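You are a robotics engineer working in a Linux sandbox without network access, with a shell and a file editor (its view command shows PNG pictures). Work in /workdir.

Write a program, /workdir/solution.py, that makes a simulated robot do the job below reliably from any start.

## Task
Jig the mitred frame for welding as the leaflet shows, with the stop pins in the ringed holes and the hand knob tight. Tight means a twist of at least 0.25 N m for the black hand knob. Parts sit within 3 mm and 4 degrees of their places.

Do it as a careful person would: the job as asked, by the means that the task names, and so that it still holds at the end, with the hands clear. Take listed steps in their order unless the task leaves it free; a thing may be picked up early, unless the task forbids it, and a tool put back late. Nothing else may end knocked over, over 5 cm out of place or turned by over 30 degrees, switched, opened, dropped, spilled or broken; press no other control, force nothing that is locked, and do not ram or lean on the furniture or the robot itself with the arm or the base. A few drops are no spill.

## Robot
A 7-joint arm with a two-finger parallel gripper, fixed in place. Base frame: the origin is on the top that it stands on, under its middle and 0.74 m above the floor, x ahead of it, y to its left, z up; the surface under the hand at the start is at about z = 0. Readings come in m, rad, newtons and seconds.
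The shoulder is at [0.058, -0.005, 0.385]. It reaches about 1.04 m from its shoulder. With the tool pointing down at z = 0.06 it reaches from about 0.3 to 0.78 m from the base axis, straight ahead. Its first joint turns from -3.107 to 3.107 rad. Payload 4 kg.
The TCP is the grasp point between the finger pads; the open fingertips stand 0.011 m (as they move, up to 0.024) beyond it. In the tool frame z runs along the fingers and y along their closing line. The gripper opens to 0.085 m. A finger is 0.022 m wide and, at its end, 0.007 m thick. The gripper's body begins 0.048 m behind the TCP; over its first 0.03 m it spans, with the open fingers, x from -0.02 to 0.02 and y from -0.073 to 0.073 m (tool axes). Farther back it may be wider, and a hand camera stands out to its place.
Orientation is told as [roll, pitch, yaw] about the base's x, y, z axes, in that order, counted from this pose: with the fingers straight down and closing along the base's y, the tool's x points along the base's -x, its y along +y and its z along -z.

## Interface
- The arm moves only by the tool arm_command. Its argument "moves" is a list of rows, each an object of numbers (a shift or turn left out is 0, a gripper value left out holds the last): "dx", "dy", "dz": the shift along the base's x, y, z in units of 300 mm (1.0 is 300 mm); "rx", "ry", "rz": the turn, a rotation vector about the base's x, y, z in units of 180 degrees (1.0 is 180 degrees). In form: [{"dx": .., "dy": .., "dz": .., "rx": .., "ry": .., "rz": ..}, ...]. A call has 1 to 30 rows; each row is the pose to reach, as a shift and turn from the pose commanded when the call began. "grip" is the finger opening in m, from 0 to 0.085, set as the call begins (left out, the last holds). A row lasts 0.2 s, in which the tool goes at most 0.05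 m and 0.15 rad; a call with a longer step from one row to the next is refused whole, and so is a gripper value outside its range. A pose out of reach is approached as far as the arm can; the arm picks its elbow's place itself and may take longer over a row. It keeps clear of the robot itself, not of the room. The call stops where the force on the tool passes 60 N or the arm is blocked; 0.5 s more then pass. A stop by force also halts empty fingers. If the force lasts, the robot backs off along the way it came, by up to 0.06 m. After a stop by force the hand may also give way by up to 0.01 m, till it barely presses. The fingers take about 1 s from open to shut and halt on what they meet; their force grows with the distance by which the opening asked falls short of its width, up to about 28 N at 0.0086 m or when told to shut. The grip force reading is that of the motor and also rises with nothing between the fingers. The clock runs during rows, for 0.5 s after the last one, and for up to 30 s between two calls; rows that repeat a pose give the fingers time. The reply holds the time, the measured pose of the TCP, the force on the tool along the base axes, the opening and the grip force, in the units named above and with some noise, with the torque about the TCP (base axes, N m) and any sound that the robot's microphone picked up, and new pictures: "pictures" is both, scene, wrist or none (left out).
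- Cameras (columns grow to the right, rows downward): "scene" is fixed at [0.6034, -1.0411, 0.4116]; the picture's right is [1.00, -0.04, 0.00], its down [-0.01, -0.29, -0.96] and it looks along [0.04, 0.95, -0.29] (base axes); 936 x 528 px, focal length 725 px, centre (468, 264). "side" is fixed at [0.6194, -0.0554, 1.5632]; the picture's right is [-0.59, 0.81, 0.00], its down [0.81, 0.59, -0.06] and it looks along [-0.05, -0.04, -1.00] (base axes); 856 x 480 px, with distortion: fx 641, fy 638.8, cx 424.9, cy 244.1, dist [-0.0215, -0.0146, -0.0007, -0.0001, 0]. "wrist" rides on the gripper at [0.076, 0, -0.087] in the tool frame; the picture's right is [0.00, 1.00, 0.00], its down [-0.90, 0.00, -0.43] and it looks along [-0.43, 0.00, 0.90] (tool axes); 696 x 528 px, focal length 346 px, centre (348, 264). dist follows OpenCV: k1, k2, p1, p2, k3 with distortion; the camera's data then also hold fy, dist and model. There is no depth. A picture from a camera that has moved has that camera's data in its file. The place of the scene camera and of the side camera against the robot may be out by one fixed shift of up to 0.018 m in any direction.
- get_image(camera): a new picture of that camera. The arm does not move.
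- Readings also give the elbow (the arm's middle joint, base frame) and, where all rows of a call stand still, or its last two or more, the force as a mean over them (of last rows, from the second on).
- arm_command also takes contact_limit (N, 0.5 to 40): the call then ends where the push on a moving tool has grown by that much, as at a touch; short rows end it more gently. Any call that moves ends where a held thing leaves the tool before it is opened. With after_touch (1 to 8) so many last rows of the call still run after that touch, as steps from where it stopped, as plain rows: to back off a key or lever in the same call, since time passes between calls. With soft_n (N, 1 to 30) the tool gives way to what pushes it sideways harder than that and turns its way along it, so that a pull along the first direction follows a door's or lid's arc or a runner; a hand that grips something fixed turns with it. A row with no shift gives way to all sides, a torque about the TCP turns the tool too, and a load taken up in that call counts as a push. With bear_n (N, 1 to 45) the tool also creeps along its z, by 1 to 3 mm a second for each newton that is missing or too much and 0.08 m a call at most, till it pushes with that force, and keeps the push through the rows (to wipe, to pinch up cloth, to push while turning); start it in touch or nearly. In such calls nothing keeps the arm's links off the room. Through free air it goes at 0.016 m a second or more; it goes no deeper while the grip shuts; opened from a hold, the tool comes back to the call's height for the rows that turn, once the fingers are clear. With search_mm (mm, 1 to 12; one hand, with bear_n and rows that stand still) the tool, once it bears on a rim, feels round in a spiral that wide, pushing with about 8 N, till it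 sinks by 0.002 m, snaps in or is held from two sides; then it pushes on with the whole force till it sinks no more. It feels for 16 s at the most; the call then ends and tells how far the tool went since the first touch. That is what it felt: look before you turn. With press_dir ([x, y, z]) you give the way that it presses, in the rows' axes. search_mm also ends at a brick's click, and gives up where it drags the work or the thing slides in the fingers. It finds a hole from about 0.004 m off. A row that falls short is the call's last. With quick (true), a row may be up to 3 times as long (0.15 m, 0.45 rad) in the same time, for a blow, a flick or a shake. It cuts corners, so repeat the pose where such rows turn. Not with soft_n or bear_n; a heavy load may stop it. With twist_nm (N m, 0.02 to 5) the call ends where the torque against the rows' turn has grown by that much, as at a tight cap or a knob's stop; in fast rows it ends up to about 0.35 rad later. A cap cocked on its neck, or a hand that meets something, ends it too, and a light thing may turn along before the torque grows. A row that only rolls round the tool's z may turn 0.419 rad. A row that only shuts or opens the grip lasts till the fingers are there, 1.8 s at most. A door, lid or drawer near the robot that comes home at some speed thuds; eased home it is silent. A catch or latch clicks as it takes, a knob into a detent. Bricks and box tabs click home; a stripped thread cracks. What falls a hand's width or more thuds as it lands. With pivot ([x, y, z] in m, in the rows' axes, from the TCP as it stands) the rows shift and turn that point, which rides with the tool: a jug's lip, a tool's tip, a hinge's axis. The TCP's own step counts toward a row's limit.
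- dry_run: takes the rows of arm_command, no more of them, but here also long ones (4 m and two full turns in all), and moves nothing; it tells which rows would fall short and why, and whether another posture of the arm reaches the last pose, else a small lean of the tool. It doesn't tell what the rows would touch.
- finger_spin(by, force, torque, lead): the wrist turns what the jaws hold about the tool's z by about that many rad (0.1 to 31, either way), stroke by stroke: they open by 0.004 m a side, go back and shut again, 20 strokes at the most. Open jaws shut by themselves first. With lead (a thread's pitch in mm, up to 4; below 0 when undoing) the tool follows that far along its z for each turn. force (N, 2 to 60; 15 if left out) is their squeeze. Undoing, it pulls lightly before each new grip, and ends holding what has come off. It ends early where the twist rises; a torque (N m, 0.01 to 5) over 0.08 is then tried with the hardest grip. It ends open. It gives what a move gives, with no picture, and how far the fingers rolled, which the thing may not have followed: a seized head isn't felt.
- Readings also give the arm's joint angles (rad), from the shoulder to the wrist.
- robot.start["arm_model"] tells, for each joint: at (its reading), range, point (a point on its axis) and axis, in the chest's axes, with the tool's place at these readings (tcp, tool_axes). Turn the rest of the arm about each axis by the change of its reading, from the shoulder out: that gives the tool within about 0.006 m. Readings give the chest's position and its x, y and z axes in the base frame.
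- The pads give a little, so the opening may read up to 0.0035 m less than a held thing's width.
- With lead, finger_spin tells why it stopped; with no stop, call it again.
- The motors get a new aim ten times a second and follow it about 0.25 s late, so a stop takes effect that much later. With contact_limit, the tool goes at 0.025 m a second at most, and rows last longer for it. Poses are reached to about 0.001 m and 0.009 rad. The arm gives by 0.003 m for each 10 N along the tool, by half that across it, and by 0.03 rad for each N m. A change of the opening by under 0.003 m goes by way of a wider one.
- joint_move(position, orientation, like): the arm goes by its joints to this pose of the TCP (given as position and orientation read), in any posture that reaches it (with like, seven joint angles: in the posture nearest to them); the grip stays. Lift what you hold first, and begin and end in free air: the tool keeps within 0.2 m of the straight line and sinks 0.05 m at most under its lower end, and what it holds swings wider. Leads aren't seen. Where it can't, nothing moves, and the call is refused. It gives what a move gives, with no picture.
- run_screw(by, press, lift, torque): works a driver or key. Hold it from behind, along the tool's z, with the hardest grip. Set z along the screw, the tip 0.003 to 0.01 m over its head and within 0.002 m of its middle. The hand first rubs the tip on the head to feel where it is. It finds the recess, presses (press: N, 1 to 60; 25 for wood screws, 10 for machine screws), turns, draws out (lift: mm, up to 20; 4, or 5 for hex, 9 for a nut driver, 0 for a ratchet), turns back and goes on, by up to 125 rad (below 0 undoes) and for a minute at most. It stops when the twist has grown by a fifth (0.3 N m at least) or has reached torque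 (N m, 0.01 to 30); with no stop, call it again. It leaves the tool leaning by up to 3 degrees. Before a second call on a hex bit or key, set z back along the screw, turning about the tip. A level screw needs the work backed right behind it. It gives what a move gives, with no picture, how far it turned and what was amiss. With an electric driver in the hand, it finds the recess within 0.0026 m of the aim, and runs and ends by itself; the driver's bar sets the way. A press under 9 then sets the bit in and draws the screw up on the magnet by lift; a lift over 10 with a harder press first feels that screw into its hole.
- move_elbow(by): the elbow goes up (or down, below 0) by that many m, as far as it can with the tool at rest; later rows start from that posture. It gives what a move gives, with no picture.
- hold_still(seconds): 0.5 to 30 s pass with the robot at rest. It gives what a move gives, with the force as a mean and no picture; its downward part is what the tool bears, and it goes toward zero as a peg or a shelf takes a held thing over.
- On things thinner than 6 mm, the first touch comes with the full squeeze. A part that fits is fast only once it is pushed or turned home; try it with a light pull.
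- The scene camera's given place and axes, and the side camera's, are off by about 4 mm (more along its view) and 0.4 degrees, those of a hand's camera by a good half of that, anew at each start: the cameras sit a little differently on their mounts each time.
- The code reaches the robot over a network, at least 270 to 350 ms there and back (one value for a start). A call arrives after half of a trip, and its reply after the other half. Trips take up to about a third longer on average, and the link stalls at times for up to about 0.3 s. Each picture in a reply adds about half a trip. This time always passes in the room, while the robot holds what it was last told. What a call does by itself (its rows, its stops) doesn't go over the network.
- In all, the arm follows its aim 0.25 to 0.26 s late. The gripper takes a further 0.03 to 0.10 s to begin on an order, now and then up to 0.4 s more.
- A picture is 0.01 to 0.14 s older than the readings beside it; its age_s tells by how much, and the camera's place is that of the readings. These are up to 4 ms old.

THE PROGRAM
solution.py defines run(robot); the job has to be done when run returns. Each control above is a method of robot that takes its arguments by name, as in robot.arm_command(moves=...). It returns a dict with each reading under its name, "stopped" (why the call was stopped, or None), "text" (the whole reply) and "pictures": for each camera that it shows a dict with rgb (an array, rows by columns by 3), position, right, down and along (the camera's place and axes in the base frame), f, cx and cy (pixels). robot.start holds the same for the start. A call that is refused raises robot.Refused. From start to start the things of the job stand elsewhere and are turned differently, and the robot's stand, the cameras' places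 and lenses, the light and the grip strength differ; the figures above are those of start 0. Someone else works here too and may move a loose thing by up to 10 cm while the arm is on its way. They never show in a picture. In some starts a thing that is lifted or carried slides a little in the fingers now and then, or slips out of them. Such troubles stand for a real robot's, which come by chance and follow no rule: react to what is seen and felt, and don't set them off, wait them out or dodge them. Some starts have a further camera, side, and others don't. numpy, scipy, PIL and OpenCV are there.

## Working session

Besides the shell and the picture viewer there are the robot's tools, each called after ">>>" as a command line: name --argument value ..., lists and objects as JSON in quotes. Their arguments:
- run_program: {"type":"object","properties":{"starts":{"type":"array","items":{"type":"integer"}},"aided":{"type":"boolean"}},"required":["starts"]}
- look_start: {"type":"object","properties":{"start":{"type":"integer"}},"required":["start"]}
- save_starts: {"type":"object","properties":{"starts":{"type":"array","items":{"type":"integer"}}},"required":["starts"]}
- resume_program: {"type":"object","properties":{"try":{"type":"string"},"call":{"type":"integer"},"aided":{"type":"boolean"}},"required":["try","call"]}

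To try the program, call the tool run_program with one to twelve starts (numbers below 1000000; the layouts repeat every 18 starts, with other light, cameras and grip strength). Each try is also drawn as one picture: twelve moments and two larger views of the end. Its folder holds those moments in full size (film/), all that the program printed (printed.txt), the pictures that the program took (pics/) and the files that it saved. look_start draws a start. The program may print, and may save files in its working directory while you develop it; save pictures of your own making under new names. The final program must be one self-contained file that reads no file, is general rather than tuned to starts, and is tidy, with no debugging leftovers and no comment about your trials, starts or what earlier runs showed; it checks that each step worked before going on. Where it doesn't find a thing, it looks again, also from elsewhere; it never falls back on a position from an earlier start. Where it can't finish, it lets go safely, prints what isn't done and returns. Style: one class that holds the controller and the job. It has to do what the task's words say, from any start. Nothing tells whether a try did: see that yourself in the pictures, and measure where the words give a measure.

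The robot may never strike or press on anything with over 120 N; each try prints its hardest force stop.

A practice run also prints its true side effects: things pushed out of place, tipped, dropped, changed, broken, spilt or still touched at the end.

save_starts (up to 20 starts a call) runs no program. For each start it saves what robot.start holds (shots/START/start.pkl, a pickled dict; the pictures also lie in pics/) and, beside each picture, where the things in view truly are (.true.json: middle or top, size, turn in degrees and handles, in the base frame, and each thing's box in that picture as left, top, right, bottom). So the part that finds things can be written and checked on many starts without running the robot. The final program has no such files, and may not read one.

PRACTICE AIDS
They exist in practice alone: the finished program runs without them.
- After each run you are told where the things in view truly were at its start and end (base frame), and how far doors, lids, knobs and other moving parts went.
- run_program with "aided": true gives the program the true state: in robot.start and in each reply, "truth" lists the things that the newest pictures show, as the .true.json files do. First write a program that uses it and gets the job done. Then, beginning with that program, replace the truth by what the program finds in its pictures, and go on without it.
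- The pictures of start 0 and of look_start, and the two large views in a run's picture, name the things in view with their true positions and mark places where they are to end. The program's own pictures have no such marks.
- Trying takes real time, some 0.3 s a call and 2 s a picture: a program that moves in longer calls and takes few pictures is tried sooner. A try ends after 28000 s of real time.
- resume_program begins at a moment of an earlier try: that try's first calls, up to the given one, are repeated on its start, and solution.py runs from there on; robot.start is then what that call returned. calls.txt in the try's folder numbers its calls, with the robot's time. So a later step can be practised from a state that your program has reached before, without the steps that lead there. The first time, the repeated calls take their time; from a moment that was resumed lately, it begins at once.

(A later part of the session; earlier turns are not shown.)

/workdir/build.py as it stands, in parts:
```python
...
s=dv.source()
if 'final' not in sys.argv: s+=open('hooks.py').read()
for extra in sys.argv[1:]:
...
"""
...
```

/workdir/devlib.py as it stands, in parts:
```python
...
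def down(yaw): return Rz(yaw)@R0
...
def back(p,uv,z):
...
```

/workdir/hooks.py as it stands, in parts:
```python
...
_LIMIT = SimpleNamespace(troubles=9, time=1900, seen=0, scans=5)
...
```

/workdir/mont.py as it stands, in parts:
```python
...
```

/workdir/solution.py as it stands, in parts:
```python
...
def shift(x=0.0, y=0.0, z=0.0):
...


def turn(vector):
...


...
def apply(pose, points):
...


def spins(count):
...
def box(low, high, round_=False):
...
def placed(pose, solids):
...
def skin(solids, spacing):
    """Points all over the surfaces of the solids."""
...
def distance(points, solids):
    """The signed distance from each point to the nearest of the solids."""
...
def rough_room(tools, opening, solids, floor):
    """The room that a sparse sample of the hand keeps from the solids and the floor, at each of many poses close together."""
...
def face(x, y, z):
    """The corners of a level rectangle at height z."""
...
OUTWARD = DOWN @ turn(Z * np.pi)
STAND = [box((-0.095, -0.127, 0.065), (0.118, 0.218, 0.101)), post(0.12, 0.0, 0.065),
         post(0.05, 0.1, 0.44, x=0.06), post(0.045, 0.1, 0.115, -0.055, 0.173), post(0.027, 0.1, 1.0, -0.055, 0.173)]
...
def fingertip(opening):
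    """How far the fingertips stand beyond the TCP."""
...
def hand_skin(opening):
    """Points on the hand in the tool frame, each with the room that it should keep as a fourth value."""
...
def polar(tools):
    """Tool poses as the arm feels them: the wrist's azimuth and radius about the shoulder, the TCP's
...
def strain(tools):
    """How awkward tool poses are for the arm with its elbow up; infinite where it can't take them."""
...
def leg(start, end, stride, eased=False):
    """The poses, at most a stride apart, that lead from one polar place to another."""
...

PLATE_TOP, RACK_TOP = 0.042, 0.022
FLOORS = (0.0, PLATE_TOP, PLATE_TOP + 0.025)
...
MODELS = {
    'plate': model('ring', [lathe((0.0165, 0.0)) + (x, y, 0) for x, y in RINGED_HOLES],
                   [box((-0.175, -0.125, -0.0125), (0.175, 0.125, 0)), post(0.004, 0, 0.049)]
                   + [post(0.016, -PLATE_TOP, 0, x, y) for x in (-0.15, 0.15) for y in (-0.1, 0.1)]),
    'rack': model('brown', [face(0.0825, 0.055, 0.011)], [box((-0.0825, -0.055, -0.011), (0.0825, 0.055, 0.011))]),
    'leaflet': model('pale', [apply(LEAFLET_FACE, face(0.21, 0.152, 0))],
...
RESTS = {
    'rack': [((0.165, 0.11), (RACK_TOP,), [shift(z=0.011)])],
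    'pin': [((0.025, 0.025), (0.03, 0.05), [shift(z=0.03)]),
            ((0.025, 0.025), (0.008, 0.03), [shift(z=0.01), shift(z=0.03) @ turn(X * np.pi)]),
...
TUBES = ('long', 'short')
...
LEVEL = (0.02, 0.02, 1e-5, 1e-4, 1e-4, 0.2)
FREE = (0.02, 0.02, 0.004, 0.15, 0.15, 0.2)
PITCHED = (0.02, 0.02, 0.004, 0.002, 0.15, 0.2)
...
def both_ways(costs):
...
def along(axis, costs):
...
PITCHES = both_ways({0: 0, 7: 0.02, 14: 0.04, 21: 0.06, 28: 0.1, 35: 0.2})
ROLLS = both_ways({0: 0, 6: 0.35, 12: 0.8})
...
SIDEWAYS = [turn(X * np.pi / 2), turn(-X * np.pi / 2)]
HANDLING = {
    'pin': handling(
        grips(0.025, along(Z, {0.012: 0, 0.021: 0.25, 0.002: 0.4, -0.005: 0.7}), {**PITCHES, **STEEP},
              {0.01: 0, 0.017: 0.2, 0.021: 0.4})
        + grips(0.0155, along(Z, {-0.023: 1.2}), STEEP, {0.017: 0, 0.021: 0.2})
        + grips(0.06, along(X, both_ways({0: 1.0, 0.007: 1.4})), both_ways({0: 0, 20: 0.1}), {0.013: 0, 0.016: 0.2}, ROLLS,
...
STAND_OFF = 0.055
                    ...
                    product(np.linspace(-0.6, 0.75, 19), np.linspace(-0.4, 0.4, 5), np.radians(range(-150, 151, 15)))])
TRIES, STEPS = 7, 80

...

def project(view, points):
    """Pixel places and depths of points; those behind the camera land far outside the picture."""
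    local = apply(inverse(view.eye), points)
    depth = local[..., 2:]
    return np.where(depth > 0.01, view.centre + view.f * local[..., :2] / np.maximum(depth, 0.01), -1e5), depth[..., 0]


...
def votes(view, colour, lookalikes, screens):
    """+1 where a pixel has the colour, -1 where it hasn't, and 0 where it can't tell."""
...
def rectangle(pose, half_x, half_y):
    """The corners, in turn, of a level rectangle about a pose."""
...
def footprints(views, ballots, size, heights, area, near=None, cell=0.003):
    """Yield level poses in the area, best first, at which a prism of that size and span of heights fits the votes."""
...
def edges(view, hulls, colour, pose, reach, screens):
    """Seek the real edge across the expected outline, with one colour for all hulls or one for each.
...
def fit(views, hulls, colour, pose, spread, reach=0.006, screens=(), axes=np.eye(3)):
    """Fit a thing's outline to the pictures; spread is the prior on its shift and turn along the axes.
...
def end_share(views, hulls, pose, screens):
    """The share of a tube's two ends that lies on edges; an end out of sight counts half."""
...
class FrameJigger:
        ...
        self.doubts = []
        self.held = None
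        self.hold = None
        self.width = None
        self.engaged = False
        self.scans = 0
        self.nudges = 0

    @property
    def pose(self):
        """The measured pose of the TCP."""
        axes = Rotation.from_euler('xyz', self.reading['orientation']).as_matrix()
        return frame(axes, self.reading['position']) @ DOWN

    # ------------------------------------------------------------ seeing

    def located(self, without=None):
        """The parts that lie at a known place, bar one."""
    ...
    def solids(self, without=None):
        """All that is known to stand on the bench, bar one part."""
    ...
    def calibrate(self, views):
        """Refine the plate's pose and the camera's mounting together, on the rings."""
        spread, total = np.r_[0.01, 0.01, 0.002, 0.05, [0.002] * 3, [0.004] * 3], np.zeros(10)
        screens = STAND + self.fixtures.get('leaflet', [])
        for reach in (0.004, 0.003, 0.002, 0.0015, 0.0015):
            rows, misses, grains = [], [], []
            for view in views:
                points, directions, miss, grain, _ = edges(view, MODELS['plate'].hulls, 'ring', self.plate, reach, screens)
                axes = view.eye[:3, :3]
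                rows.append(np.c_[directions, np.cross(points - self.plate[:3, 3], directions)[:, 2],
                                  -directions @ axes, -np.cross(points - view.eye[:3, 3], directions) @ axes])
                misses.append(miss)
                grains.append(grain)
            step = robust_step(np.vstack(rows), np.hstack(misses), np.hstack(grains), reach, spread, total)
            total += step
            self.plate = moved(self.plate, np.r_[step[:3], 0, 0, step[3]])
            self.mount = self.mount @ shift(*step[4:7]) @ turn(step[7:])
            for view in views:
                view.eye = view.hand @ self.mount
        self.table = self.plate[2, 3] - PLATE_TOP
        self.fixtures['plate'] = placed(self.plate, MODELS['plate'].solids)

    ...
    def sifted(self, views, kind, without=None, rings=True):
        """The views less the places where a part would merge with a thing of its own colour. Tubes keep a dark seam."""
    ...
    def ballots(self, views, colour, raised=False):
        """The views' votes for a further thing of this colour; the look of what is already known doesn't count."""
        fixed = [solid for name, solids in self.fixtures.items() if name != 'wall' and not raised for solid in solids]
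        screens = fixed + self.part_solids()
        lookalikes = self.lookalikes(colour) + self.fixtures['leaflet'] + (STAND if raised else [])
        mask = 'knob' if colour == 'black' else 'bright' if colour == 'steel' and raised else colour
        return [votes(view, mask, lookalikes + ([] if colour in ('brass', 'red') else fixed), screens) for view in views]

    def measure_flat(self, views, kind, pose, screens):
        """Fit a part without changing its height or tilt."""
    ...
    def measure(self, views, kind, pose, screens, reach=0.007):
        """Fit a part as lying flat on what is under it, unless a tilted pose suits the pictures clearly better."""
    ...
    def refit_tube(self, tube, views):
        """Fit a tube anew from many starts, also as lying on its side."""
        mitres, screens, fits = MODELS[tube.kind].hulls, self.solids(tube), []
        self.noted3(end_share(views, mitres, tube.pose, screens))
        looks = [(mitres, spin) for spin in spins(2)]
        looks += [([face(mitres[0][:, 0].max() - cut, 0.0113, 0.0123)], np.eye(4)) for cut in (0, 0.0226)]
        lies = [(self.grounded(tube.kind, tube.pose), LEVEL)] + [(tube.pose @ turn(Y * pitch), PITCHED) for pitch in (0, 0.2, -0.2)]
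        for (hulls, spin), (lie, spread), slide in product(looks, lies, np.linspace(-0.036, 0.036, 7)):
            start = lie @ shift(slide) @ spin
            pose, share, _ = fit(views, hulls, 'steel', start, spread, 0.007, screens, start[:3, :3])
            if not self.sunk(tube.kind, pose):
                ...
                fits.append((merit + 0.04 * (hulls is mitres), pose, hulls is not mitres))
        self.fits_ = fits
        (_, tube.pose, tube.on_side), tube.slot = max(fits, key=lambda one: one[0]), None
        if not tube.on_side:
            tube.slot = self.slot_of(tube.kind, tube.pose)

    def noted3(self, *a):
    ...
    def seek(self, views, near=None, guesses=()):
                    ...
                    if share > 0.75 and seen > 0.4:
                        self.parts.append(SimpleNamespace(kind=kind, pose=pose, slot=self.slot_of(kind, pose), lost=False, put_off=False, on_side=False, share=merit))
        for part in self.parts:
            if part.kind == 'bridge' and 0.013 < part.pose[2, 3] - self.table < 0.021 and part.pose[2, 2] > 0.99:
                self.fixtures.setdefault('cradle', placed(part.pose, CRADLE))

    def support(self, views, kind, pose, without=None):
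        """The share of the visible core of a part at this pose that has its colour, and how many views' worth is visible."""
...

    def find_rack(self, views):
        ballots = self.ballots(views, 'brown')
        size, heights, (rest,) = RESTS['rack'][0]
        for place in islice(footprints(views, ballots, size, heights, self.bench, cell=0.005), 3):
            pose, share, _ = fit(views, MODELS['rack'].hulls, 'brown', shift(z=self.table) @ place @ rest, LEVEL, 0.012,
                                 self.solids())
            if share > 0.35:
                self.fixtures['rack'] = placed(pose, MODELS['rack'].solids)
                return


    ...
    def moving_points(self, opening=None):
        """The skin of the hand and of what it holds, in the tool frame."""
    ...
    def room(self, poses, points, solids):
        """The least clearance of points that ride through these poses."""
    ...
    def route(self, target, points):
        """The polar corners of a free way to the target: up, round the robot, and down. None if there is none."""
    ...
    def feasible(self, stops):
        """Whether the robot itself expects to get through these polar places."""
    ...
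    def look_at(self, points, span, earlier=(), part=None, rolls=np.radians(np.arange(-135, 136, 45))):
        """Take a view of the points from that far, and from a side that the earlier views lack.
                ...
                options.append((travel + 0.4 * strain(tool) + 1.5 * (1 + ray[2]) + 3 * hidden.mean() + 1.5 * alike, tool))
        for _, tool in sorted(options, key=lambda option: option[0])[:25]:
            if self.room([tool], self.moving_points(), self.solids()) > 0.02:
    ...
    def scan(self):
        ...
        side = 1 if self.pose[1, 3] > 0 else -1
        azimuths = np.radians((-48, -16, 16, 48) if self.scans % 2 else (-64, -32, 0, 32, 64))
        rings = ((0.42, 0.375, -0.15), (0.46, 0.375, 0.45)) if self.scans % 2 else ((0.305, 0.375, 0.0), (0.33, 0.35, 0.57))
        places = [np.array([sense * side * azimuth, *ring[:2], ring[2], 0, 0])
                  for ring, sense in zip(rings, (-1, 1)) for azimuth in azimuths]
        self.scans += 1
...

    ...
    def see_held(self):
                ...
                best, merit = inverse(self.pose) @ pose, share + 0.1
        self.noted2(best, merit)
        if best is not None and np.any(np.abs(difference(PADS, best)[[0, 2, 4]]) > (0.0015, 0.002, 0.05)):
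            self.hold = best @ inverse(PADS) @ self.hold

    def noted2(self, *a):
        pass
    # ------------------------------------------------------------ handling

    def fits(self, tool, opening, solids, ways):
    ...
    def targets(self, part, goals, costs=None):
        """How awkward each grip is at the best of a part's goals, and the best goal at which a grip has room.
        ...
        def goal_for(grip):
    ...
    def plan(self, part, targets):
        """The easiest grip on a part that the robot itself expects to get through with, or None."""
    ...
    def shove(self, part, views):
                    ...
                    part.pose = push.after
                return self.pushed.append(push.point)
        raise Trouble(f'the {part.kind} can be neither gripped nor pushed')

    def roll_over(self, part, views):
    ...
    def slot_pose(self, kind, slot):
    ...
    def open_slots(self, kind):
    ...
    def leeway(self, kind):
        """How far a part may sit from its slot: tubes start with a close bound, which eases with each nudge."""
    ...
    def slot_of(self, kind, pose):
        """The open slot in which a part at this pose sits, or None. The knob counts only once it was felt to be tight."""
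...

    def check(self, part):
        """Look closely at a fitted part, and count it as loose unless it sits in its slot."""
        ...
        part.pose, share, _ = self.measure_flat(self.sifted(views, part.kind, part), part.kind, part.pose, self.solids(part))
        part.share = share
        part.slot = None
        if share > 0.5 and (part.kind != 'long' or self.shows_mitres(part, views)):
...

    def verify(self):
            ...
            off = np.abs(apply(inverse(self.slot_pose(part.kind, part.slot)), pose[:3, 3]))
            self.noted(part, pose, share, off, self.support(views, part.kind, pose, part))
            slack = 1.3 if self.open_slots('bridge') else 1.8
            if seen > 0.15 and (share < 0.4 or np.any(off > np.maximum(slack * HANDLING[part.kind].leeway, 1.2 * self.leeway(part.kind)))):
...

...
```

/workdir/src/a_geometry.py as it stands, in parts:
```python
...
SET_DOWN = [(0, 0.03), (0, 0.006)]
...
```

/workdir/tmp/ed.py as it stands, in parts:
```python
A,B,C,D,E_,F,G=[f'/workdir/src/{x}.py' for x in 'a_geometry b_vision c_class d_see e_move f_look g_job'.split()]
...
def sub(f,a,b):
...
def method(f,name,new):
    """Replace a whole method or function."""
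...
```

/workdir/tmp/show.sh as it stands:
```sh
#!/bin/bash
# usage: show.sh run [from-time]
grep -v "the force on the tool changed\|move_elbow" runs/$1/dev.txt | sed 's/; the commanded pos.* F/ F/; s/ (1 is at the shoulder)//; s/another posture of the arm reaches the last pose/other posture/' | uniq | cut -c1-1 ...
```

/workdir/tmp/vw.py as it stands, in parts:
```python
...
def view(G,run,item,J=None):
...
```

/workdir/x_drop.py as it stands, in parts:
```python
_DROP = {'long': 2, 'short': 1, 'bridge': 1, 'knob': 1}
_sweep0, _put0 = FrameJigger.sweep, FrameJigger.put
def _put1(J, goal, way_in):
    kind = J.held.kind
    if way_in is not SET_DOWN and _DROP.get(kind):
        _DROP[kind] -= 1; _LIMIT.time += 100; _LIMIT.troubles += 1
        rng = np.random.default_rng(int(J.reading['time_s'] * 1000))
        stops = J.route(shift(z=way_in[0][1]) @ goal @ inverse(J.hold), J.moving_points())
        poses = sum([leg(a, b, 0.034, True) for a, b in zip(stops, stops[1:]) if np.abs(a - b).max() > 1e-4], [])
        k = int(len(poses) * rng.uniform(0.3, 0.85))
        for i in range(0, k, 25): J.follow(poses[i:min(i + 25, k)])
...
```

```bash
cd /workdir; for r in runs/026_*; do echo == $r; tmp/show.sh $(basename $r) | grep -v "plan [a-z]* lean\|picked\|held saw" | cut -c1-200; done
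```

```text
== runs/026_start85
[  14.1 c4 v0]  unwound [-0.016, 0.307, -0.368, 1.822, 0.127, 1.035, 2.74]
[  79.5 c36 v14] survey 12 plate (491.3,-31.7,42.3) -45.03 mount [ 78.2   0.7 -88.2] ['stand', 'plate', 'leaflet', 'wall', 'rack', 'cradle', 'clutter'] [] lacks []
[ 123.9 c43 v16] inspect pin (477.1,384.6,30.3) moved(0.2,-0.4,-0.0) q1.00 err(0.3,0.2,0.3) tilt 0/0 known 12
[ 159.1 c55 v17] FORCED DROP pin
   TROUBLE the pin slipped from the fingers c56
[ 172.6 c64 v19] inspect pin (296.6,220.3,105.0) moved(1.7,-0.4,-74.7) q0.39 err(0.4,-0.2,-23.7) tilt 0/0 known 12
[ 185.5 c71 v21] inspect pin (298.4,219.8,30.3) moved(-0.1,-0.1,22.0) q0.89 err(0.3,-0.3,-1.7) tilt 0/0 known 12
[ 244.5 c98 v23]  let go (-461.9,190.5,-13.7)
[ 260.8 c106 v25] inspect knob (349.3,-163.4,14.3) moved(-0.2,-0.8,0.0) q0.91 err(0.1,-0.2,0.3) tilt 0/0 known 12
[ 295.1 c122 v26] FORCED DROP knob
   TROUBLE the knob slipped from the fingers c123
[ 308.4 c131 v28] inspect knob (334.2,224.7,106.2) moved(15.3,-7.5,-67.9) q0.73 err(-0.5,0.2,-1.7) tilt 55/54 known 12
[ 321.8 c137 v30] inspect knob (349.5,217.2,38.3) moved(-0.4,0.6,1.9) q0.77 err(-0.9,0.8,0.2) tilt 56/54 known 12
[ 365.0 c160 v31]  let go (-213.8,298.3,-28.5)
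[ 378.8 c168 v33] inspect bridge (191.1,162.7,17.3) moved(0.1,-0.3,-0.0) q0.98 err(0.3,-0.6,0.3) tilt 0/0 dyaw 0.0 known 12
[ 378.8 c168 v33]  plan bridge None err(0.3,-0.6,0.3) tilt 0/0 dyaw 0.0
[ 378.8 c168 v33] NO PICK
[ 425.5 c175 v35] inspect short (689.8,-251.4,12.8) moved(0.4,0.2,-0.0) q0.73 err(0.6,0.4,-0.2) tilt 0/0 dyaw 0.6 known 12
[ 456.9 c191 v36] FORCED DROP short
   TROUBLE the short slipped from the fingers c192
[ 470.6 c200 v38]  mitres 0.18
[ 470.6 c200 v38] inspect short (327.7,199.4,105.8) moved(-4.2,11.5,-70.5) q0.58 SIDE err(-0.6,-0.1,-1.6) tilt 3/90 dyaw 0.1 known 12
[ 484.4 c206 v40]  mitres 0.18
[ 484.4 c206 v40] inspect short (323.5,210.9,35.4) moved(-0.3,1.2,-0.9) q0.67 SIDE err(-0.8,1.0,-2.6) tilt 0/90 dyaw 0.2 known 12
[ 530.5 c231 v41]  let go (70.5,-196.9,-31.8)
real 853 cpu 251 calls 237 views 41
== runs/026_start87
[  12.7 c4 v0]  unwound [0.211, 0.452, -0.391, 1.543, 0.182, 1.182, 2.506]
[  80.7 c36 v14] survey 12 plate (385.4,74.4,42.2) -44.97 mount [ 76.9   2.7 -86.1] ['stand', 'plate', 'leaflet', 'wall', 'rack', 'cradle', 'clutter'] [] lacks []
[ 124.6 c43 v16] inspect pin (397.1,296.1,30.2) moved(0.1,-0.2,0.0) q0.94 err(0.2,-0.1,0.2) tilt 0/0 known 12
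[ 163.4 c55 v17] FORCED DROP pin
   TROUBLE the pin slipped from the fingers c56
[ 177.8 c64 v19] inspect pin (217.1,339.7,103.5) moved(-1.2,0.6,-51.3) q0.83 err(-0.1,0.3,-1.8) tilt 0/0 known 12
[ 191.8 c71 v21] inspect pin (215.9,340.3,52.2) moved(0.2,0.2,0.0) q0.95 err(0.0,0.5,-1.8) tilt 0/0 known 12
[ 244.7 c94 v23]  let go (-487.9,13.8,-13.6)
[ 262.4 c102 v25] inspect knob (189.9,27.5,14.2) moved(-1.2,-0.5,-0.0) q0.82 err(0.8,-0.0,0.2) tilt 0/0 known 12
[ 297.7 c115 v26] FORCED DROP knob
   TROUBLE the knob slipped from the fingers c116
[ 312.1 c124 v28] inspect knob (197.7,323.4,104.0) NOT FOUND known 11
[ 322.1 c127 v28]  unwound [0.377, 0.312, -0.379, 2.344, -0.485, 0.436, 0.084]
[ 355.1 c143 v36] searched; lacks []
[ 389.5 c149 v38] inspect knob (203.4,312.2,38.2) moved(-2.6,-0.1,-0.3) q0.73 err(-0.2,0.1,-1.2) tilt 66/66 known 12
[ 430.7 c168 v39]  let go (-524.0,-91.0,-26.9)
[ 445.1 c176 v41] inspect bridge (85.3,268.6,17.2) moved(-0.6,0.4,-0.0) q0.97 err(-0.3,0.0,0.2) tilt 0/0 dyaw 0.0 known 12
[ 487.5 c192 v42] FORCED DROP bridge
   TROUBLE the bridge slipped from the fingers c193
[ 501.6 c201 v44] inspect bridge (230.6,328.4,106.3) moved(0.5,5.0,-79.1) q0.98 err(0.1,0.3,-1.8) tilt 0/0 dyaw 0.3 known 12
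[ 513.5 c207 v46] inspect bridge (231.1,333.3,27.2) moved(0.2,0.3,0.0) q0.91 err(0.2,0.7,-1.8) tilt 0/0 dyaw 0.3 known 12
[ 553.5 c228 v48]  let go (-489.8,156.9,-38.5)
[ 573.0 c237 v50] inspect short (541.7,-98.5,12.7) moved(-0.5,0.8,0.0) q0.77 err(-0.6,0.6,-0.3) tilt 0/0 dyaw -1.2 known 12
[ 602.8 c253 v51] FORCED DROP short
   TROUBLE the short slipped from the fingers c254
[ 618.4 c262 v53] inspect short (242.8,310.4,103.9) moved(-0.5,2.7,-69.3) q0.93 err(-1.2,0.3,-2.3) tilt 0/0 dyaw 0.5 known 12
[ 629.5 c268 v55] inspect short (242.2,313.1,34.7) moved(0.7,0.5,-0.0) q0.95 err(-0.4,-0.1,-2.3) tilt 0/0 dyaw 0.6 known 12
[ 673.1 c292 v56]  let go (182.6,-233.4,-31.0)
real 946 cpu 165 calls 297 views 56
```

```bash
cd /workdir; cp -r src tmp/src_v6; cat dv.py; cd tmp; cat > e22.py <<'E'
from ed import *
sub(A,"PLATE_TOP, RACK_TOP = 0.042, 0.022","PLATE_TOP, RACK_TOP = 0.042, 0.024")
sub(A,"[face(0.0825, 0.055, 0.011)], [box((-0.0825, -0.055, -0.011), (0.0825, 0.055, 0.011))]","[face(0.0825, 0.055, RACK_TOP)], [box((-0.0825, -0.055, 0), (0.0825, 0.055, RACK_TOP))]")
sub(A,"    'rack': [((0.165, 0.11), (RACK_TOP,), [shift(z=0.011)])],\n","")
method(D,'find_rack','''
    def find_rack(self, views):
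        """Find the brown block that the pins are kept in."""
        shape, ballots = MODELS['rack'], self.ballots(views, 'brown')
        for place in islice(footprints(views, ballots, (0.165, 0.11), [RACK_TOP], self.bench, cell=0.005), 3):
            pose, share, _ = fit(views, shape.hulls, 'brown', shift(z=self.table) @ place, LEVEL, 0.012, self.solids())
            if share > 0.35:
                self.fixtures['rack'] = placed(pose, shape.solids)
                return
''')
sub(D,"""                        self.parts.append(SimpleNamespace(kind=kind, pose=pose, slot=self.slot_of(kind, pose), lost=False, put_off=False, on_side=False, share=merit))
""","""                        self.parts.append(SimpleNamespace(kind=kind, pose=pose, slot=self.slot_of(kind, pose),
                                                          lost=False, put_off=False, on_side=False))
                        self.parts[-1].share = merit  #dev
""")
sub(D,"        self.noted3(end_share(views, mitres, tube.pose, screens))\n","        self.noted3(end_share(views, mitres, tube.pose, screens))  #dev\n")
sub(D,"        self.fits_ = fits\n","")
method(D,'noted3','')
sub(F,"        self.noted2(best, merit)\n","        self.noted2(best, merit)  #dev\n")
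sub(F,"\n    def noted2(self, *a):\n        pass\n","")
sub(G,"        part.share = share\n","        part.share = share  #dev\n")
sub(G,"self.support(views, part.kind, pose, part))\n            slack","self.support(views, part.kind, pose, part))  #dev\n            slack")
method(G,'noted','')
sub(G,"                return self.pushed.append(push.point)\n","                self.pushed.append(push.point)\n                return\n")
sub(C,"    @property\n","    noted = noted2 = noted3 = lambda *a: None  #dev\n    @property\n")
sub('/workdir/build.py',"if 'final' not in sys.argv: s+=","if 'final' in sys.argv: s=''.join(l for l in s.splitlines(True) if not l.rstrip().endswith('#dev'))\nelse: s+=")
E
python3 e22.py; cd ..; python3 build.py final; python3 -m pyflakes solution.py; python3 -m pycodestyle --max-line-length=130 solution.py | head; awk 'length>120' solution.py | wc -l;  awk 'length>130' solution.py | wc -l; wc solution.py
```

```text
import sys,pickle,time,glob,numpy as np
sys.path.insert(0,'/workdir')
from mont import mont
np.set_printoptions(suppress=True,linewidth=200,precision=1)
def source(parts='abcdefghij'): return ''.join(open(f).read() for f in sorted(glob.glob('/workdir/src/*.py')) if f.split('/')[-1][0] in parts)
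def load(parts='abcdefghij'):
    import os
    g={}; s=source(parts); f=f'/tmp/_all{os.getpid()}.py'; open(f,'w').write(s); exec(compile(s,f,'exec'),g)
    return g
1803 lines
47
7
 1797 11814 98383 solution.py
python3.13: No module named pyflakes
python3.13: No module named pycodestyle
```

```bash
cd /workdir; awk 'length>120 && !/#dev/ {print FILENAME":"FNR":"$0}' src/*.py | sed 's/^src\///; s/_[a-z]*\.py//'; sed -n 183,216p src/a_geometry.py
```

```text
a:130:    """The room that a sparse sample of the hand keeps from the solids and the floor, at each of many poses close together."""
a:226:    return np.stack([np.angle(wrist), np.abs(wrist), tools[..., 2, 3], lean.real, lean.imag, np.angle(facing / wrist)], -1)
a:351:    return [(shift(*point) @ base @ turn(X * np.radians(roll)) @ turn(Y * np.radians(pitch)) @ OUTWARD @ shift(z=-depth),
a:387:        + grips(0.06, along(X, both_ways({0: 1.0, 0.007: 1.4})), both_ways({0: 0, 20: 0.1}), {0.013: 0, 0.016: 0.2}, ROLLS,
a:392:        grips(0.025, along(X, both_ways({0: 0, 0.012: 0.15, 0.024: 0.4})), PITCHES, {0.0165: 0, 0.02: 0.2}, bases=spins(2)),
a:396:        grips(0.025, along(X, both_ways({0.03: 0, 0.038: 0.3, 0.015: 0.5, 0: 0.5})), PITCHES, {0.0165: 0, 0.02: 0.2}, bases=spins(2)),
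a:402:        + grips(0.01, along(X, both_ways({0: 0.1, 0.015: 0.1, 0.03: 0.3})), PITCHES, {0.025: 0, 0.029: 0.3}, bases=SIDEWAYS),
a:403:        spins(2), [shift(z=0.005), shift(z=0.0152) @ turn(X * np.radians(55))], [spins(4)[1] @ shift(z=0.03)], spins(2), [(0, 0.04), (0, 0.027)]),
b:38:    masks = {'table': table, 'brass': brass | (binary_fill_holes(brass) & white), 'steel': steel, 'bright': steel & ~shaded,
b:43:    return masks, dict(masks, steel=np.float16(greyness + 1.5 * light), black=np.float16(np.where(plate, 3 - 2 * bare - 2 * brass, greyness - 1.8 * light)),
b:148:    """Points along the outline of a thing in the picture, the outward pixel normals there, and the hulls they lie on."""
b:196:    level = sum(profile(view.maps[name].astype(np.float32), offsets[None]) * (colours == name) for name in np.unique(colours))
b:264:            light = np.log(20 + map_coordinates(view.rgb[..., 1], (pixels[..., 1], pixels[..., 0]), np.float32, order=1))
d:44:                points, directions, miss, grain, _ = edges(view, MODELS['plate'].hulls, 'ring', self.plate, reach, screens)
d:112:        return [votes(view, mask, lookalikes + ([] if colour in ('brass', 'red') else fixed), screens) for view in views]
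d:138:        free = fit(views, shape.hulls, shape.colour, pose, PITCHED if kind in TUBES else FREE, reach, screens, pose[:3, :3])
d:156:        lies = [(self.grounded(tube.kind, tube.pose), LEVEL)] + [(tube.pose @ turn(Y * pitch), PITCHED) for pitch in (0, 0.2, -0.2)]
d:178:        areas = [(self.bench, [0.0]), (rectangle(self.plate, 0.196, 0.14), [z for z in MODELS[kind].floors if z >= PLATE_TOP])]
d:214:        """The share of the visible core of a part at this pose that has its colour, and how many views' worth is visible."""
e:27:        return [dict(zip(('dx', 'dy', 'dz', 'rx', 'ry', 'rz'), row)) for row in (steps / np.repeat((0.3, np.pi), 3)).tolist()]
e:107:        stops = self.route(target, np.r_[self.moving_points(), self.moving_points(opening)] if opening else self.moving_points())
e:114:        poses = [pose for a, b in zip([polar(self.pose), *stops], stops) if np.abs(a - b).max() > 1e-4 for pose in leg(a, b, 0.12)]
f:30:                alike = sum(np.exp((unit(across @ ray) @ unit(across @ (centre - view.eye[:3, 3])) - 1) / 0.1) for view in earlier)
f:32:                options.append((travel + 0.4 * strain(tool) + 1.5 * (1 + ray[2]) + 3 * hidden.mean() + 1.5 * alike, tool))
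f:47:        rings = ((0.42, 0.375, -0.15), (0.46, 0.375, 0.45)) if self.scans % 2 else ((0.305, 0.375, 0.0), (0.33, 0.35, 0.57))
g:15:        steps = [np.zeros(3)] + [length * spin[:3, 0] for length in (0.0025, 0.006, 0.012, 0.022, 0.035) for spin in spins(12)]
g:49:            room = min(room, self.room(way, hand_skin(opening), solids), self.room([tool], hand_skin(width), solids) + 0.0003)
g:58:        best = minimize(lambda change: -self.grip_room(varied(change), width, opening, solids), np.zeros(5), method='Nelder-Mead',
g:92:                    yield SimpleNamespace(start=start, tool=tool, before=tool @ shift(z=-STAND_OFF), width=how.widths[grip],
g:93:                                          opening=how.openings[grip], slide=slide, goal=targets.goal_for(grip), cost=cost)
g:102:            if self.feasible(polar(np.array([plan.before, plan.tool, shift(z=0.08) @ plan.tool, shift(z=0.06) @ place, place]))):
g:115:            pose = self.measure(self.sifted(views + [view], part.kind, part), part.kind, pose, self.solids(part), 0.004)[0]
g:153:        """Grip and lift a part so that it can be taken to one of its targets. Gives that goal, or None if no grip suits."""
g:216:        usable = (inset(self.bench, grid) > 0.1) & (abs(radius - 0.47) < 0.15) & (distance(grid, solids) > 0.07) & (away > 0.08)
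g:257:        levers = {0: (0.99 if part.kind == 'bridge' else 0, 1), **both_ways({size / 2 - 0.035: (0, 0.3)} if size > 0.1 else {})}
g:276:        """The tool pose from which the shut fingers make a push: on the part or just clear of it. None if none will do."""
g:278:        heights, body, backs = apply(part.pose, shape.skin)[:, 2], placed(part.pose, shape.solids), np.arange(0.2, 0, -0.003)
g:287:            tools = tools[rough_room(shift(*(gone * way)) @ tools, 0.0, solids, self.table) > 0.001] if len(tools) else tools
g:301:        """Bring the shut fingers down to a tool pose, on a part or beside it, and draw them along. Gives whether they did."""
g:332:            path = np.array([shift(*(way * gone + Z * up)) @ tool for gone, up in ((0, STAND_OFF), (0, 0), (0.033, -0.015))])
g:333:            if (abs(part.pose[2, 0]) < 0.07 and strain(path).max() < 0.6 and self.room(path, hand_skin(0.0), solids) > 0.004
g:351:        return [self.slot_pose(kind, slot) @ spin for slot in self.open_slots(kind) for spin in HANDLING[kind].slot_turns]
g:358:        """The open slot in which a part at this pose sits, or None. The knob counts only once it was felt to be tight."""
g:444:        views = [self.look_at(apply(part.pose, np.vstack(shape.hulls)), 0.17 + 0.25 * np.ptp(shape.skin[:, 0]), (), part)]
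g:445:        part.pose, share, _ = self.measure_flat(self.sifted(views, part.kind, part), part.kind, part.pose, self.solids(part))
g:457:            pose, share, seen = self.measure_flat(self.sifted(views, part.kind, part), part.kind, part.pose, self.solids(part))
g:461:            if seen > 0.15 and (share < 0.4 or np.any(off > np.maximum(slack * HANDLING[part.kind].leeway, 1.2 * self.leeway(part.kind)))):


def fingertip(opening):
    """How far the fingertips stand beyond the TCP."""
    return float(np.interp(opening, (0.025, 0.05, 0.07, 0.085), (0.024, 0.0212, 0.0165, 0.011)))


def finger_solids(opening):
    """The pads and the links that carry them, in the tool frame."""
    tip, face = fingertip(opening), opening / 2
    inner, outer = np.array([face + 0.0073, tip - 0.0435]), np.array([face + 0.0253, tip - 0.051])
    knee = np.array([0.0553, -0.0636]) + np.array([0.0087, -0.0239]) * opening / 0.085
    solids = [box((-0.011, face, tip - 0.005), (0.011, face + 0.007, tip)),
              box((-0.011, face, tip - 0.038), (0.011, face + 0.0135, tip - 0.005))]
    for start, end, wide in ((inner, outer, 0.0135), (inner, (0.0127, -0.077), 0.0195),
                             (outer, knee, 0.0135), (knee, (0.0306, -0.0836), 0.0135)):
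        link = shift(0, *start) @ turn(X * heading(end - start))
        solids += placed(link, [box((-wide, -0.006, -0.007), (wide, np.hypot(*(end - start)) + 0.006, 0.007))])
    return solids + placed(turn(Z * np.pi), solids) + [box((-0.02, -0.037, -0.078), (0.02, 0.037, -0.048))]


HAND_BODY = [box((-0.038, -0.045, -0.1), (0.038, 0.045, -0.078)), post(0.046, -0.33, -0.1),
             box((-0.056, -0.019, -0.119), (-0.033, 0.019, -0.079)), box((0.035, -0.022, -0.118), (0.1, 0.022, -0.08)),
             box((0.035, -0.046, -0.162), (0.077, 0.046, -0.14))]



@lru_cache(maxsize=32)
def hand_skin(opening):
    """Points on the hand in the tool frame, each with the room that it should keep as a fourth value."""
    points = np.r_[skin(finger_solids(opening)[:2], 0.005), skin(finger_solids(opening)[6:8], 0.005),
                   skin(finger_solids(opening), 0.012), skin(HAND_BODY, 0.018)]
    return np.c_[points, np.clip(-0.1 * points[:, 2], 0, 0.009)]
```

```bash
cd /workdir/tmp; cat > e23.py <<'E'
from ed import *
import re
sub(A,'"""The room that a sparse sample of the hand keeps from the solids and the floor, at each of many poses close together."""','"""The room that a sparse sample of the hand keeps from the solids and the floor, at each of many near poses."""')
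sub(A,"    return np.stack([np.angle(wrist), np.abs(wrist), tools[..., 2, 3], lean.real, lean.imag, np.angle(facing / wrist)], -1)","    roll = np.angle(facing / wrist)\n    return np.stack([np.angle(wrist), np.abs(wrist), tools[..., 2, 3], lean.real, lean.imag, roll], -1)")
sub(A,"""    return [(shift(*point) @ base @ turn(X * np.radians(roll)) @ turn(Y * np.radians(pitch)) @ OUTWARD @ shift(z=-depth),
             width, gap,""","""    return [(shift(*point) @ base @ turn(X * np.radians(roll)) @ turn(Y * np.radians(pitch)) @ OUTWARD
             @ shift(z=-depth), width, gap,""")
sub(A,"""both_ways({0: 0, 20: 0.1}), {0.013: 0, 0.016: 0.2}, ROLLS,
                SIDEWAYS),""","""both_ways({0: 0, 20: 0.1}),
                {0.013: 0, 0.016: 0.2}, ROLLS, SIDEWAYS),""")
sub(A,"0.024: 0.4})), PITCHES, {0.0165: 0, 0.02: 0.2}, bases=spins(2)),","0.024: 0.4})), PITCHES,\n              {0.0165: 0, 0.02: 0.2}, bases=spins(2)),")
sub(A,"0: 0.5})), PITCHES, {0.0165: 0, 0.02: 0.2}, bases=spins(2)),","0: 0.5})), PITCHES,\n              {0.0165: 0, 0.02: 0.2}, bases=spins(2)),")
sub(A,"PITCHES, {0.025: 0, 0.029: 0.3}, bases=SIDEWAYS),","PITCHES,\n                {0.025: 0, 0.029: 0.3}, bases=SIDEWAYS),")
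sub(A,"np.radians(55))], [spins(4)[1] @ shift(z=0.03)],","np.radians(55))],\n        [spins(4)[1] @ shift(z=0.03)],")
sub(A,"tip, face = fingertip(opening), opening / 2","tip, pad = fingertip(opening), opening / 2")
s=open(A).read(); i=s.index('tip, pad ='); j=s.index('for start, end, wide'); s=s[:i]+re.sub(r'\bface\b','pad',s[i:j])+s[j:]; open(A,'w').write(s)
s=open(B).read(); i=s.index("    masks = {'table'"); j=s.index("\n\ndef project")
s=s[:i]+'''    masks = {'table': table, 'brass': brass | (binary_fill_holes(brass) & white), 'steel': steel,
             'bright': steel & ~shaded, 'black': glossy & ~brass, 'hub': hub, 'knob': black | hub,
             'pale': grey & (light > -0.35), 'red': (redness > 0.33) & (blueness > -0.3) & lit,
             'ring': (blueness < 0.13) & (light > -0.7),
             'brown': (blueness + 0.4 * redness > 0.06) & (np.abs(redness - 0.06) < 0.13) & (light > -1.6)}
    greyness = np.clip(blueness / 0.25, 0, 1)
    return masks, dict(masks, steel=np.float16(greyness + 1.5 * light),
                       black=np.float16(np.where(plate, 3 - 2 * bare - 2 * brass, greyness - 1.8 * light)),
                       red=np.float16(masks['red'] * np.clip(2 + light, 0, 1.5)))
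'''+s[j:]; open(B,'w').write(s)
sub(B,'"""Points along the outline of a thing in the picture, the outward pixel normals there, and the hulls they lie on."""','"""Points along a thing\'s outline in the picture, the outward pixel normals there, and the hulls they lie on."""')
sub(B,"* (colours == name) for name in np.unique(colours))","* (colours == name)\n                for name in np.unique(colours))")
sub(B,"light = np.log(20 + map_coordinates(view.rgb[..., 1], (pixels[..., 1], pixels[..., 0]), np.float32, order=1))","light = np.log(20 + map_coordinates(view.rgb[..., 1], pixels.transpose(2, 0, 1)[::-1], np.float32, order=1))")
sub(D,"        screens = STAND + self.fixtures.get('leaflet', [])\n","        rings, screens = MODELS['plate'].hulls, STAND + self.fixtures.get('leaflet', [])\n")
sub(D,"edges(view, MODELS['plate'].hulls, 'ring',","edges(view, rings, 'ring',")
sub(D,"        return [votes(view, mask, lookalikes + ([] if colour in ('brass', 'red') else fixed), screens) for view in views]","        return [votes(view, mask, lookalikes, screens) for view in views]")
sub(D,"(STAND if raised else [])\n","(STAND if raised else [])\n        lookalikes += [] if colour in ('brass', 'red') else fixed\n")
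sub(D,"        free = fit(views, shape.hulls, shape.colour, pose, PITCHED if kind in TUBES else FREE, reach, screens, pose[:3, :3])","        spread = PITCHED if kind in TUBES else FREE\n        free = fit(views, shape.hulls, shape.colour, pose, spread, reach, screens, pose[:3, :3])")
sub(D,"LEVEL)] + [(tube.pose @","LEVEL)]\n        lies += [(tube.pose @")
sub(D,"        areas = [(self.bench, [0.0]), (rectangle(self.plate, 0.196, 0.14), [z for z in MODELS[kind].floors if z >= PLATE_TOP])]","        areas = [(self.bench, [0.0]),\n                 (rectangle(self.plate, 0.196, 0.14), [z for z in MODELS[kind].floors if z >= PLATE_TOP])]")
sub(D,'"""The share of the visible core of a part at this pose that has its colour, and how many views\' worth is visible."""','"""The share of a part\'s visible core that has its colour at this pose, and how many views\' worth is visible."""')
sub(E_,"        return [dict(zip(('dx', 'dy', 'dz', 'rx', 'ry', 'rz'), row)) for row in (steps / np.repeat((0.3, np.pi), 3)).tolist()]","        steps /= np.repeat((0.3, np.pi), 3)\n        return [dict(zip(('dx', 'dy', 'dz', 'rx', 'ry', 'rz'), row)) for row in steps.tolist()]")
sub(E_,"        stops = self.route(target, np.r_[self.moving_points(), self.moving_points(opening)] if opening else self.moving_points())","        \"\"\"Go by a free way to a pose, and bring the fingers to an opening meanwhile.\"\"\"\n        points = np.r_[self.moving_points(), self.moving_points(opening)] if opening else self.moving_points()\n        stops = self.route(target, points)")
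sub(E_,"> 1e-4 for pose in leg(a, b, 0.12)]","> 1e-4\n                 for pose in leg(a, b, 0.12)]")
sub(F,"/ 0.1) for view in earlier)","/ 0.1)\n                            for view in earlier)")
sub(F,"                options.append((travel + 0.4 * strain(tool) + 1.5 * (1 + ray[2]) + 3 * hidden.mean() + 1.5 * alike, tool))","                cost = travel + 0.4 * strain(tool) + 1.5 * (1 + ray[2]) + 3 * hidden.mean() + 1.5 * alike\n                options.append((cost, tool))")
sub(F,"sorted(options, key=lambda option: option[0])[:25]","sorted(options, key=itemgetter(0))[:25]")
sub(F,"""        azimuths = np.radians((-48, -16, 16, 48) if self.scans % 2 else (-64, -32, 0, 32, 64))
        rings = ((0.42, 0.375, -0.15), (0.46, 0.375, 0.45)) if self.scans % 2 else ((0.305, 0.375, 0.0), (0.33, 0.35, 0.57))
        places = [np.array([sense * side * azimuth, *ring[:2], ring[2], 0, 0])
                  for ring, sense in zip(rings, (-1, 1)) for azimuth in azimuths]""","""        azimuths, rings = SCANS[self.scans % len(SCANS)]
        places = [np.array([sense * side * azimuth, *ring, 0, 0])
                  for ring, sense in zip(rings, (-1, 1)) for azimuth in np.radians(azimuths)]""")
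sub(A,"TRIES, STEPS = 7, 80","""# The ways to scan the bench: azimuths in degrees, and the radius, height and lean of the way out and the way back.
SCANS = [((-64, -32, 0, 32, 64), ((0.305, 0.375, 0.0), (0.33, 0.35, 0.57))),
         ((-48, -16, 16, 48), ((0.42, 0.375, -0.15), (0.46, 0.375, 0.45)))]
TRIES, STEPS = 7, 80""")
sub(G,"        steps = [np.zeros(3)] + [length * spin[:3, 0] for length in (0.0025, 0.006, 0.012, 0.022, 0.035) for spin in spins(12)]","        steps = [np.zeros(3)]\n        steps += [length * spin[:3, 0] for length in (0.0025, 0.006, 0.012, 0.022, 0.035) for spin in spins(12)]")
sub(G,"hand_skin(opening), solids), self.room([tool], hand_skin(width), solids) + 0.0003)","hand_skin(opening), solids),\n                       self.room([tool], hand_skin(width), solids) + 0.0003)")
sub(G,"""np.zeros(5), method='Nelder-Mead',
                        bounds=""","""np.zeros(5),
                        method='Nelder-Mead', bounds=""")
sub(G,"""before=tool @ shift(z=-STAND_OFF), width=how.widths[grip],
                                          opening=how.openings[grip], slide=slide, goal=targets.goal_for(grip), cost=cost)""","""before=tool @ shift(z=-STAND_OFF), slide=slide,
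                                          width=how.widths[grip], opening=how.openings[grip],
                                          goal=targets.goal_for(grip), cost=cost)""")
sub(G,"            if self.feasible(polar(np.array([plan.before, plan.tool, shift(z=0.08) @ plan.tool, shift(z=0.06) @ place, place]))):","            stops = [plan.before, plan.tool, shift(z=0.08) @ plan.tool, shift(z=0.06) @ place, place]\n            if self.feasible(polar(np.array(stops))):")
sub(G,"            pose = self.measure(self.sifted(views + [view], part.kind, part), part.kind, pose, self.solids(part), 0.004)[0]","            sifted = self.sifted(views + [view], part.kind, part)\n            pose = self.measure(sifted, part.kind, pose, self.solids(part), 0.004)[0]")
sub(G,'"""Grip and lift a part so that it can be taken to one of its targets. Gives that goal, or None if no grip suits."""','"""Grip and lift a part so that it can be taken to one of its targets. Gives that goal, or None."""')
sub(G," & (distance(grid, solids) > 0.07) & (away > 0.08)","\n        usable &= (distance(grid, solids) > 0.07) & (away > 0.08)")
sub(G,"        levers = {0: (0.99 if part.kind == 'bridge' else 0, 1), **both_ways({size / 2 - 0.035: (0, 0.3)} if size > 0.1 else {})}","        levers = {0: (0.99 if part.kind == 'bridge' else 0, 1),\n                  **both_ways({size / 2 - 0.035: (0, 0.3)} if size > 0.1 else {})}")
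sub(G,'"""The tool pose from which the shut fingers make a push: on the part or just clear of it. None if none will do."""','"""The tool pose from which the shut fingers make a push, on the part or just clear of it, or None."""')
sub(G,"        heights, body, backs = apply(part.pose, shape.skin)[:, 2], placed(part.pose, shape.solids), np.arange(0.2, 0, -0.003)","        heights, body = apply(part.pose, shape.skin)[:, 2], placed(part.pose, shape.solids)\n        backs = np.arange(0.2, 0, -0.003)")
sub(G,"            tools = tools[rough_room(shift(*(gone * way)) @ tools, 0.0, solids, self.table) > 0.001] if len(tools) else tools","            if len(tools):\n                tools = tools[rough_room(shift(*(gone * way)) @ tools, 0.0, solids, self.table) > 0.001]")
sub(G,'"""Bring the shut fingers down to a tool pose, on a part or beside it, and draw them along. Gives whether they did."""','"""Bring the shut fingers down on a part or beside it, and draw them along. Gives whether they got down."""')
sub(G,"@ tool for gone, up in ((0, STAND_OFF), (0, 0), (0.033, -0.015))])","@ tool\n                             for gone, up in ((0, STAND_OFF), (0, 0), (0.033, -0.015))])")
sub(G,"strain(path).max() < 0.6 and self.room(path, hand_skin(0.0), solids) > 0.004","strain(path).max() < 0.6\n                    and self.room(path, hand_skin(0.0), solids) > 0.004")
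sub(G,"        return [self.slot_pose(kind, slot) @ spin for slot in self.open_slots(kind) for spin in HANDLING[kind].slot_turns]","        return [self.slot_pose(kind, slot) @ spin\n                for slot, spin in product(self.open_slots(kind), HANDLING[kind].slot_turns)]")
sub(G,'"""The open slot in which a part at this pose sits, or None. The knob counts only once it was felt to be tight."""','"""The open slot in which a part at this pose sits, or None. The knob counts only once it was felt tight."""')
sub(G,"""        views = [self.look_at(apply(part.pose, np.vstack(shape.hulls)), 0.17 + 0.25 * np.ptp(shape.skin[:, 0]), (), part)]
        part.pose, share, _ = self.measure_flat(self.sifted(views, part.kind, part), part.kind, part.pose, self.solids(part))
""","""        span = 0.17 + 0.25 * np.ptp(shape.skin[:, 0])
        views = [self.look_at(apply(part.pose, np.vstack(shape.hulls)), span, (), part)]
        part.pose, share, _ = self.remeasure(part, views)
""")
sub(G,"self.measure_flat(self.sifted(views, part.kind, part), part.kind, part.pose, self.solids(part))","self.remeasure(part, views)")
sub(G,"    def check(self, part):","""    def remeasure(self, part, views):
        return self.measure_flat(self.sifted(views, part.kind, part), part.kind, part.pose, self.solids(part))

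    def check(self, part):""")
sub(G,"            if seen > 0.15 and (share < 0.4 or np.any(off > np.maximum(slack * HANDLING[part.kind].leeway, 1.2 * self.leeway(part.kind)))):","            limit = np.maximum(slack * HANDLING[part.kind].leeway, 1.2 * self.leeway(part.kind))\n            if seen > 0.15 and (share < 0.4 or np.any(off > limit)):")
for f in (A,B,C,D,E_,F,G):
    s=open(f).read(); s=re.sub(r'\n{4,}','\n\n\n',s); s=re.sub(r'\n\n\n(?=    )','\n\n',s); open(f,'w').write(s)
for f in (D,E_,F):
    s=open(f).read().rstrip('\n')+'\n\n'; open(f,'w').write(s)
E
python3 e23.py; cd ..; python3 build.py final; awk 'length>120 {print FNR":"$0}' solution.py; grep -n -B2 -A1 "^    # ----\|^# ----\|^class " solution.py | cut -c1-90; python3 - <<'E'
import ast,re
s=open('/workdir/solution.py').read(); t=ast.parse(s)
names=[n.name for n in ast.walk(t) if isinstance(n,ast.FunctionDef)]+[a.asname or a.name for n in ast.walk(t) if isinstance(n,(ast.Import,ast.ImportFrom)) for a in n.names]+[x.id for n in t.body if isinstance(n,ast.Assign) for x in ast.walk(n.targets[0]) if isinstance(x,ast.Name)]
print([n for n in names if len(re.findall(r'\b'+n+r'\b',s))<2])
for f in ast.walk(t):
    if isinstance(f,ast.FunctionDef):
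        st={x.id for x in ast.walk(f) if isinstance(x,ast.Name) and isinstance(x.ctx,ast.Store)}|{a.arg for a in f.args.args}; ld={x.id for x in ast.walk(f) if isinstance(x,ast.Name) and isinstance(x.ctx,ast.Load)}
        if st-ld-{'_','self'}: print(f.name,st-ld-{'_'})
E
```

```text
1839 lines
19-
20-
21:# ---------------------------------------------------------------- geometry
22-
--
172-
173-
174:# ---------------------------------------------------------------- the robot and the p
175-
--
422-TRIES, STEPS = 7, 80
423-
424:# ---------------------------------------------------------------- vision
425-
--
695-    return pose @ shift(x.flat[best], y.flat[best])
696-
697:class Trouble(Exception):
698-    """A step didn't go as planned."""
699-
700-
701:class FrameJigger:
702-    """Drives the arm, keeps a model of the bench, and does the job."""
--
730-        return frame(axes, self.reading['position']) @ DOWN
731-
732:    # ------------------------------------------------------------ seeing
733-
--
982-                self.fixtures['clutter'].append((pose, np.r_[np.divide(size, 2) + 0.00
983-
984:    # ------------------------------------------------------------ moving
985-
--
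1126-            self.unwind([np.clip(polar(self.pose)[0], -1.1, 1.1), 0.34, 0.375, 0, 0, 
1127-
1128:    # ------------------------------------------------------------ looking
1129-
--
1272-            self.hold = best @ inverse(PADS) @ self.hold
1273-
1274:    # ------------------------------------------------------------ handling
1275-
--
1623-        return False
1624-
1625:    # ------------------------------------------------------------ the job
1626-
['__init__']
```

```bash
cd /workdir; echo >> src/a_geometry.py; echo >> src/b_vision.py; python3 - <<'E'
s=open('x_drop.py').read()
s=s.replace("_DROP = {'long': 2, 'short': 1, 'bridge': 1, 'knob': 1}","_DROP = {'pin': 2, 'long': 1, 'short': 2, 'bridge': 1, 'knob': 1}\n_P = {'pin': 0.35, 'long': 0.6, 'short': 0.6, 'bridge': 1, 'knob': 1}")
s=s.replace("""    if way_in is not SET_DOWN and _DROP.get(kind):
        _DROP[kind] -= 1; _LIMIT.time += 100; _LIMIT.troubles += 1
        rng = np.random.default_rng(int(J.reading['time_s'] * 1000))
""","""    rng = np.random.default_rng(int(J.reading['time_s'] * 1000))
    if way_in is not SET_DOWN and _DROP.get(kind) and rng.random() < _P[kind]:
        _DROP[kind] -= 1; _LIMIT.time += 100; _LIMIT.troubles += 1
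""").replace("rng.uniform(0.3, 0.85)","rng.uniform(0.2, 0.9)")
open('x_drop.py','w').write(s)
E
python3 build.py x_drop.py
```

```text
1841 lines
```

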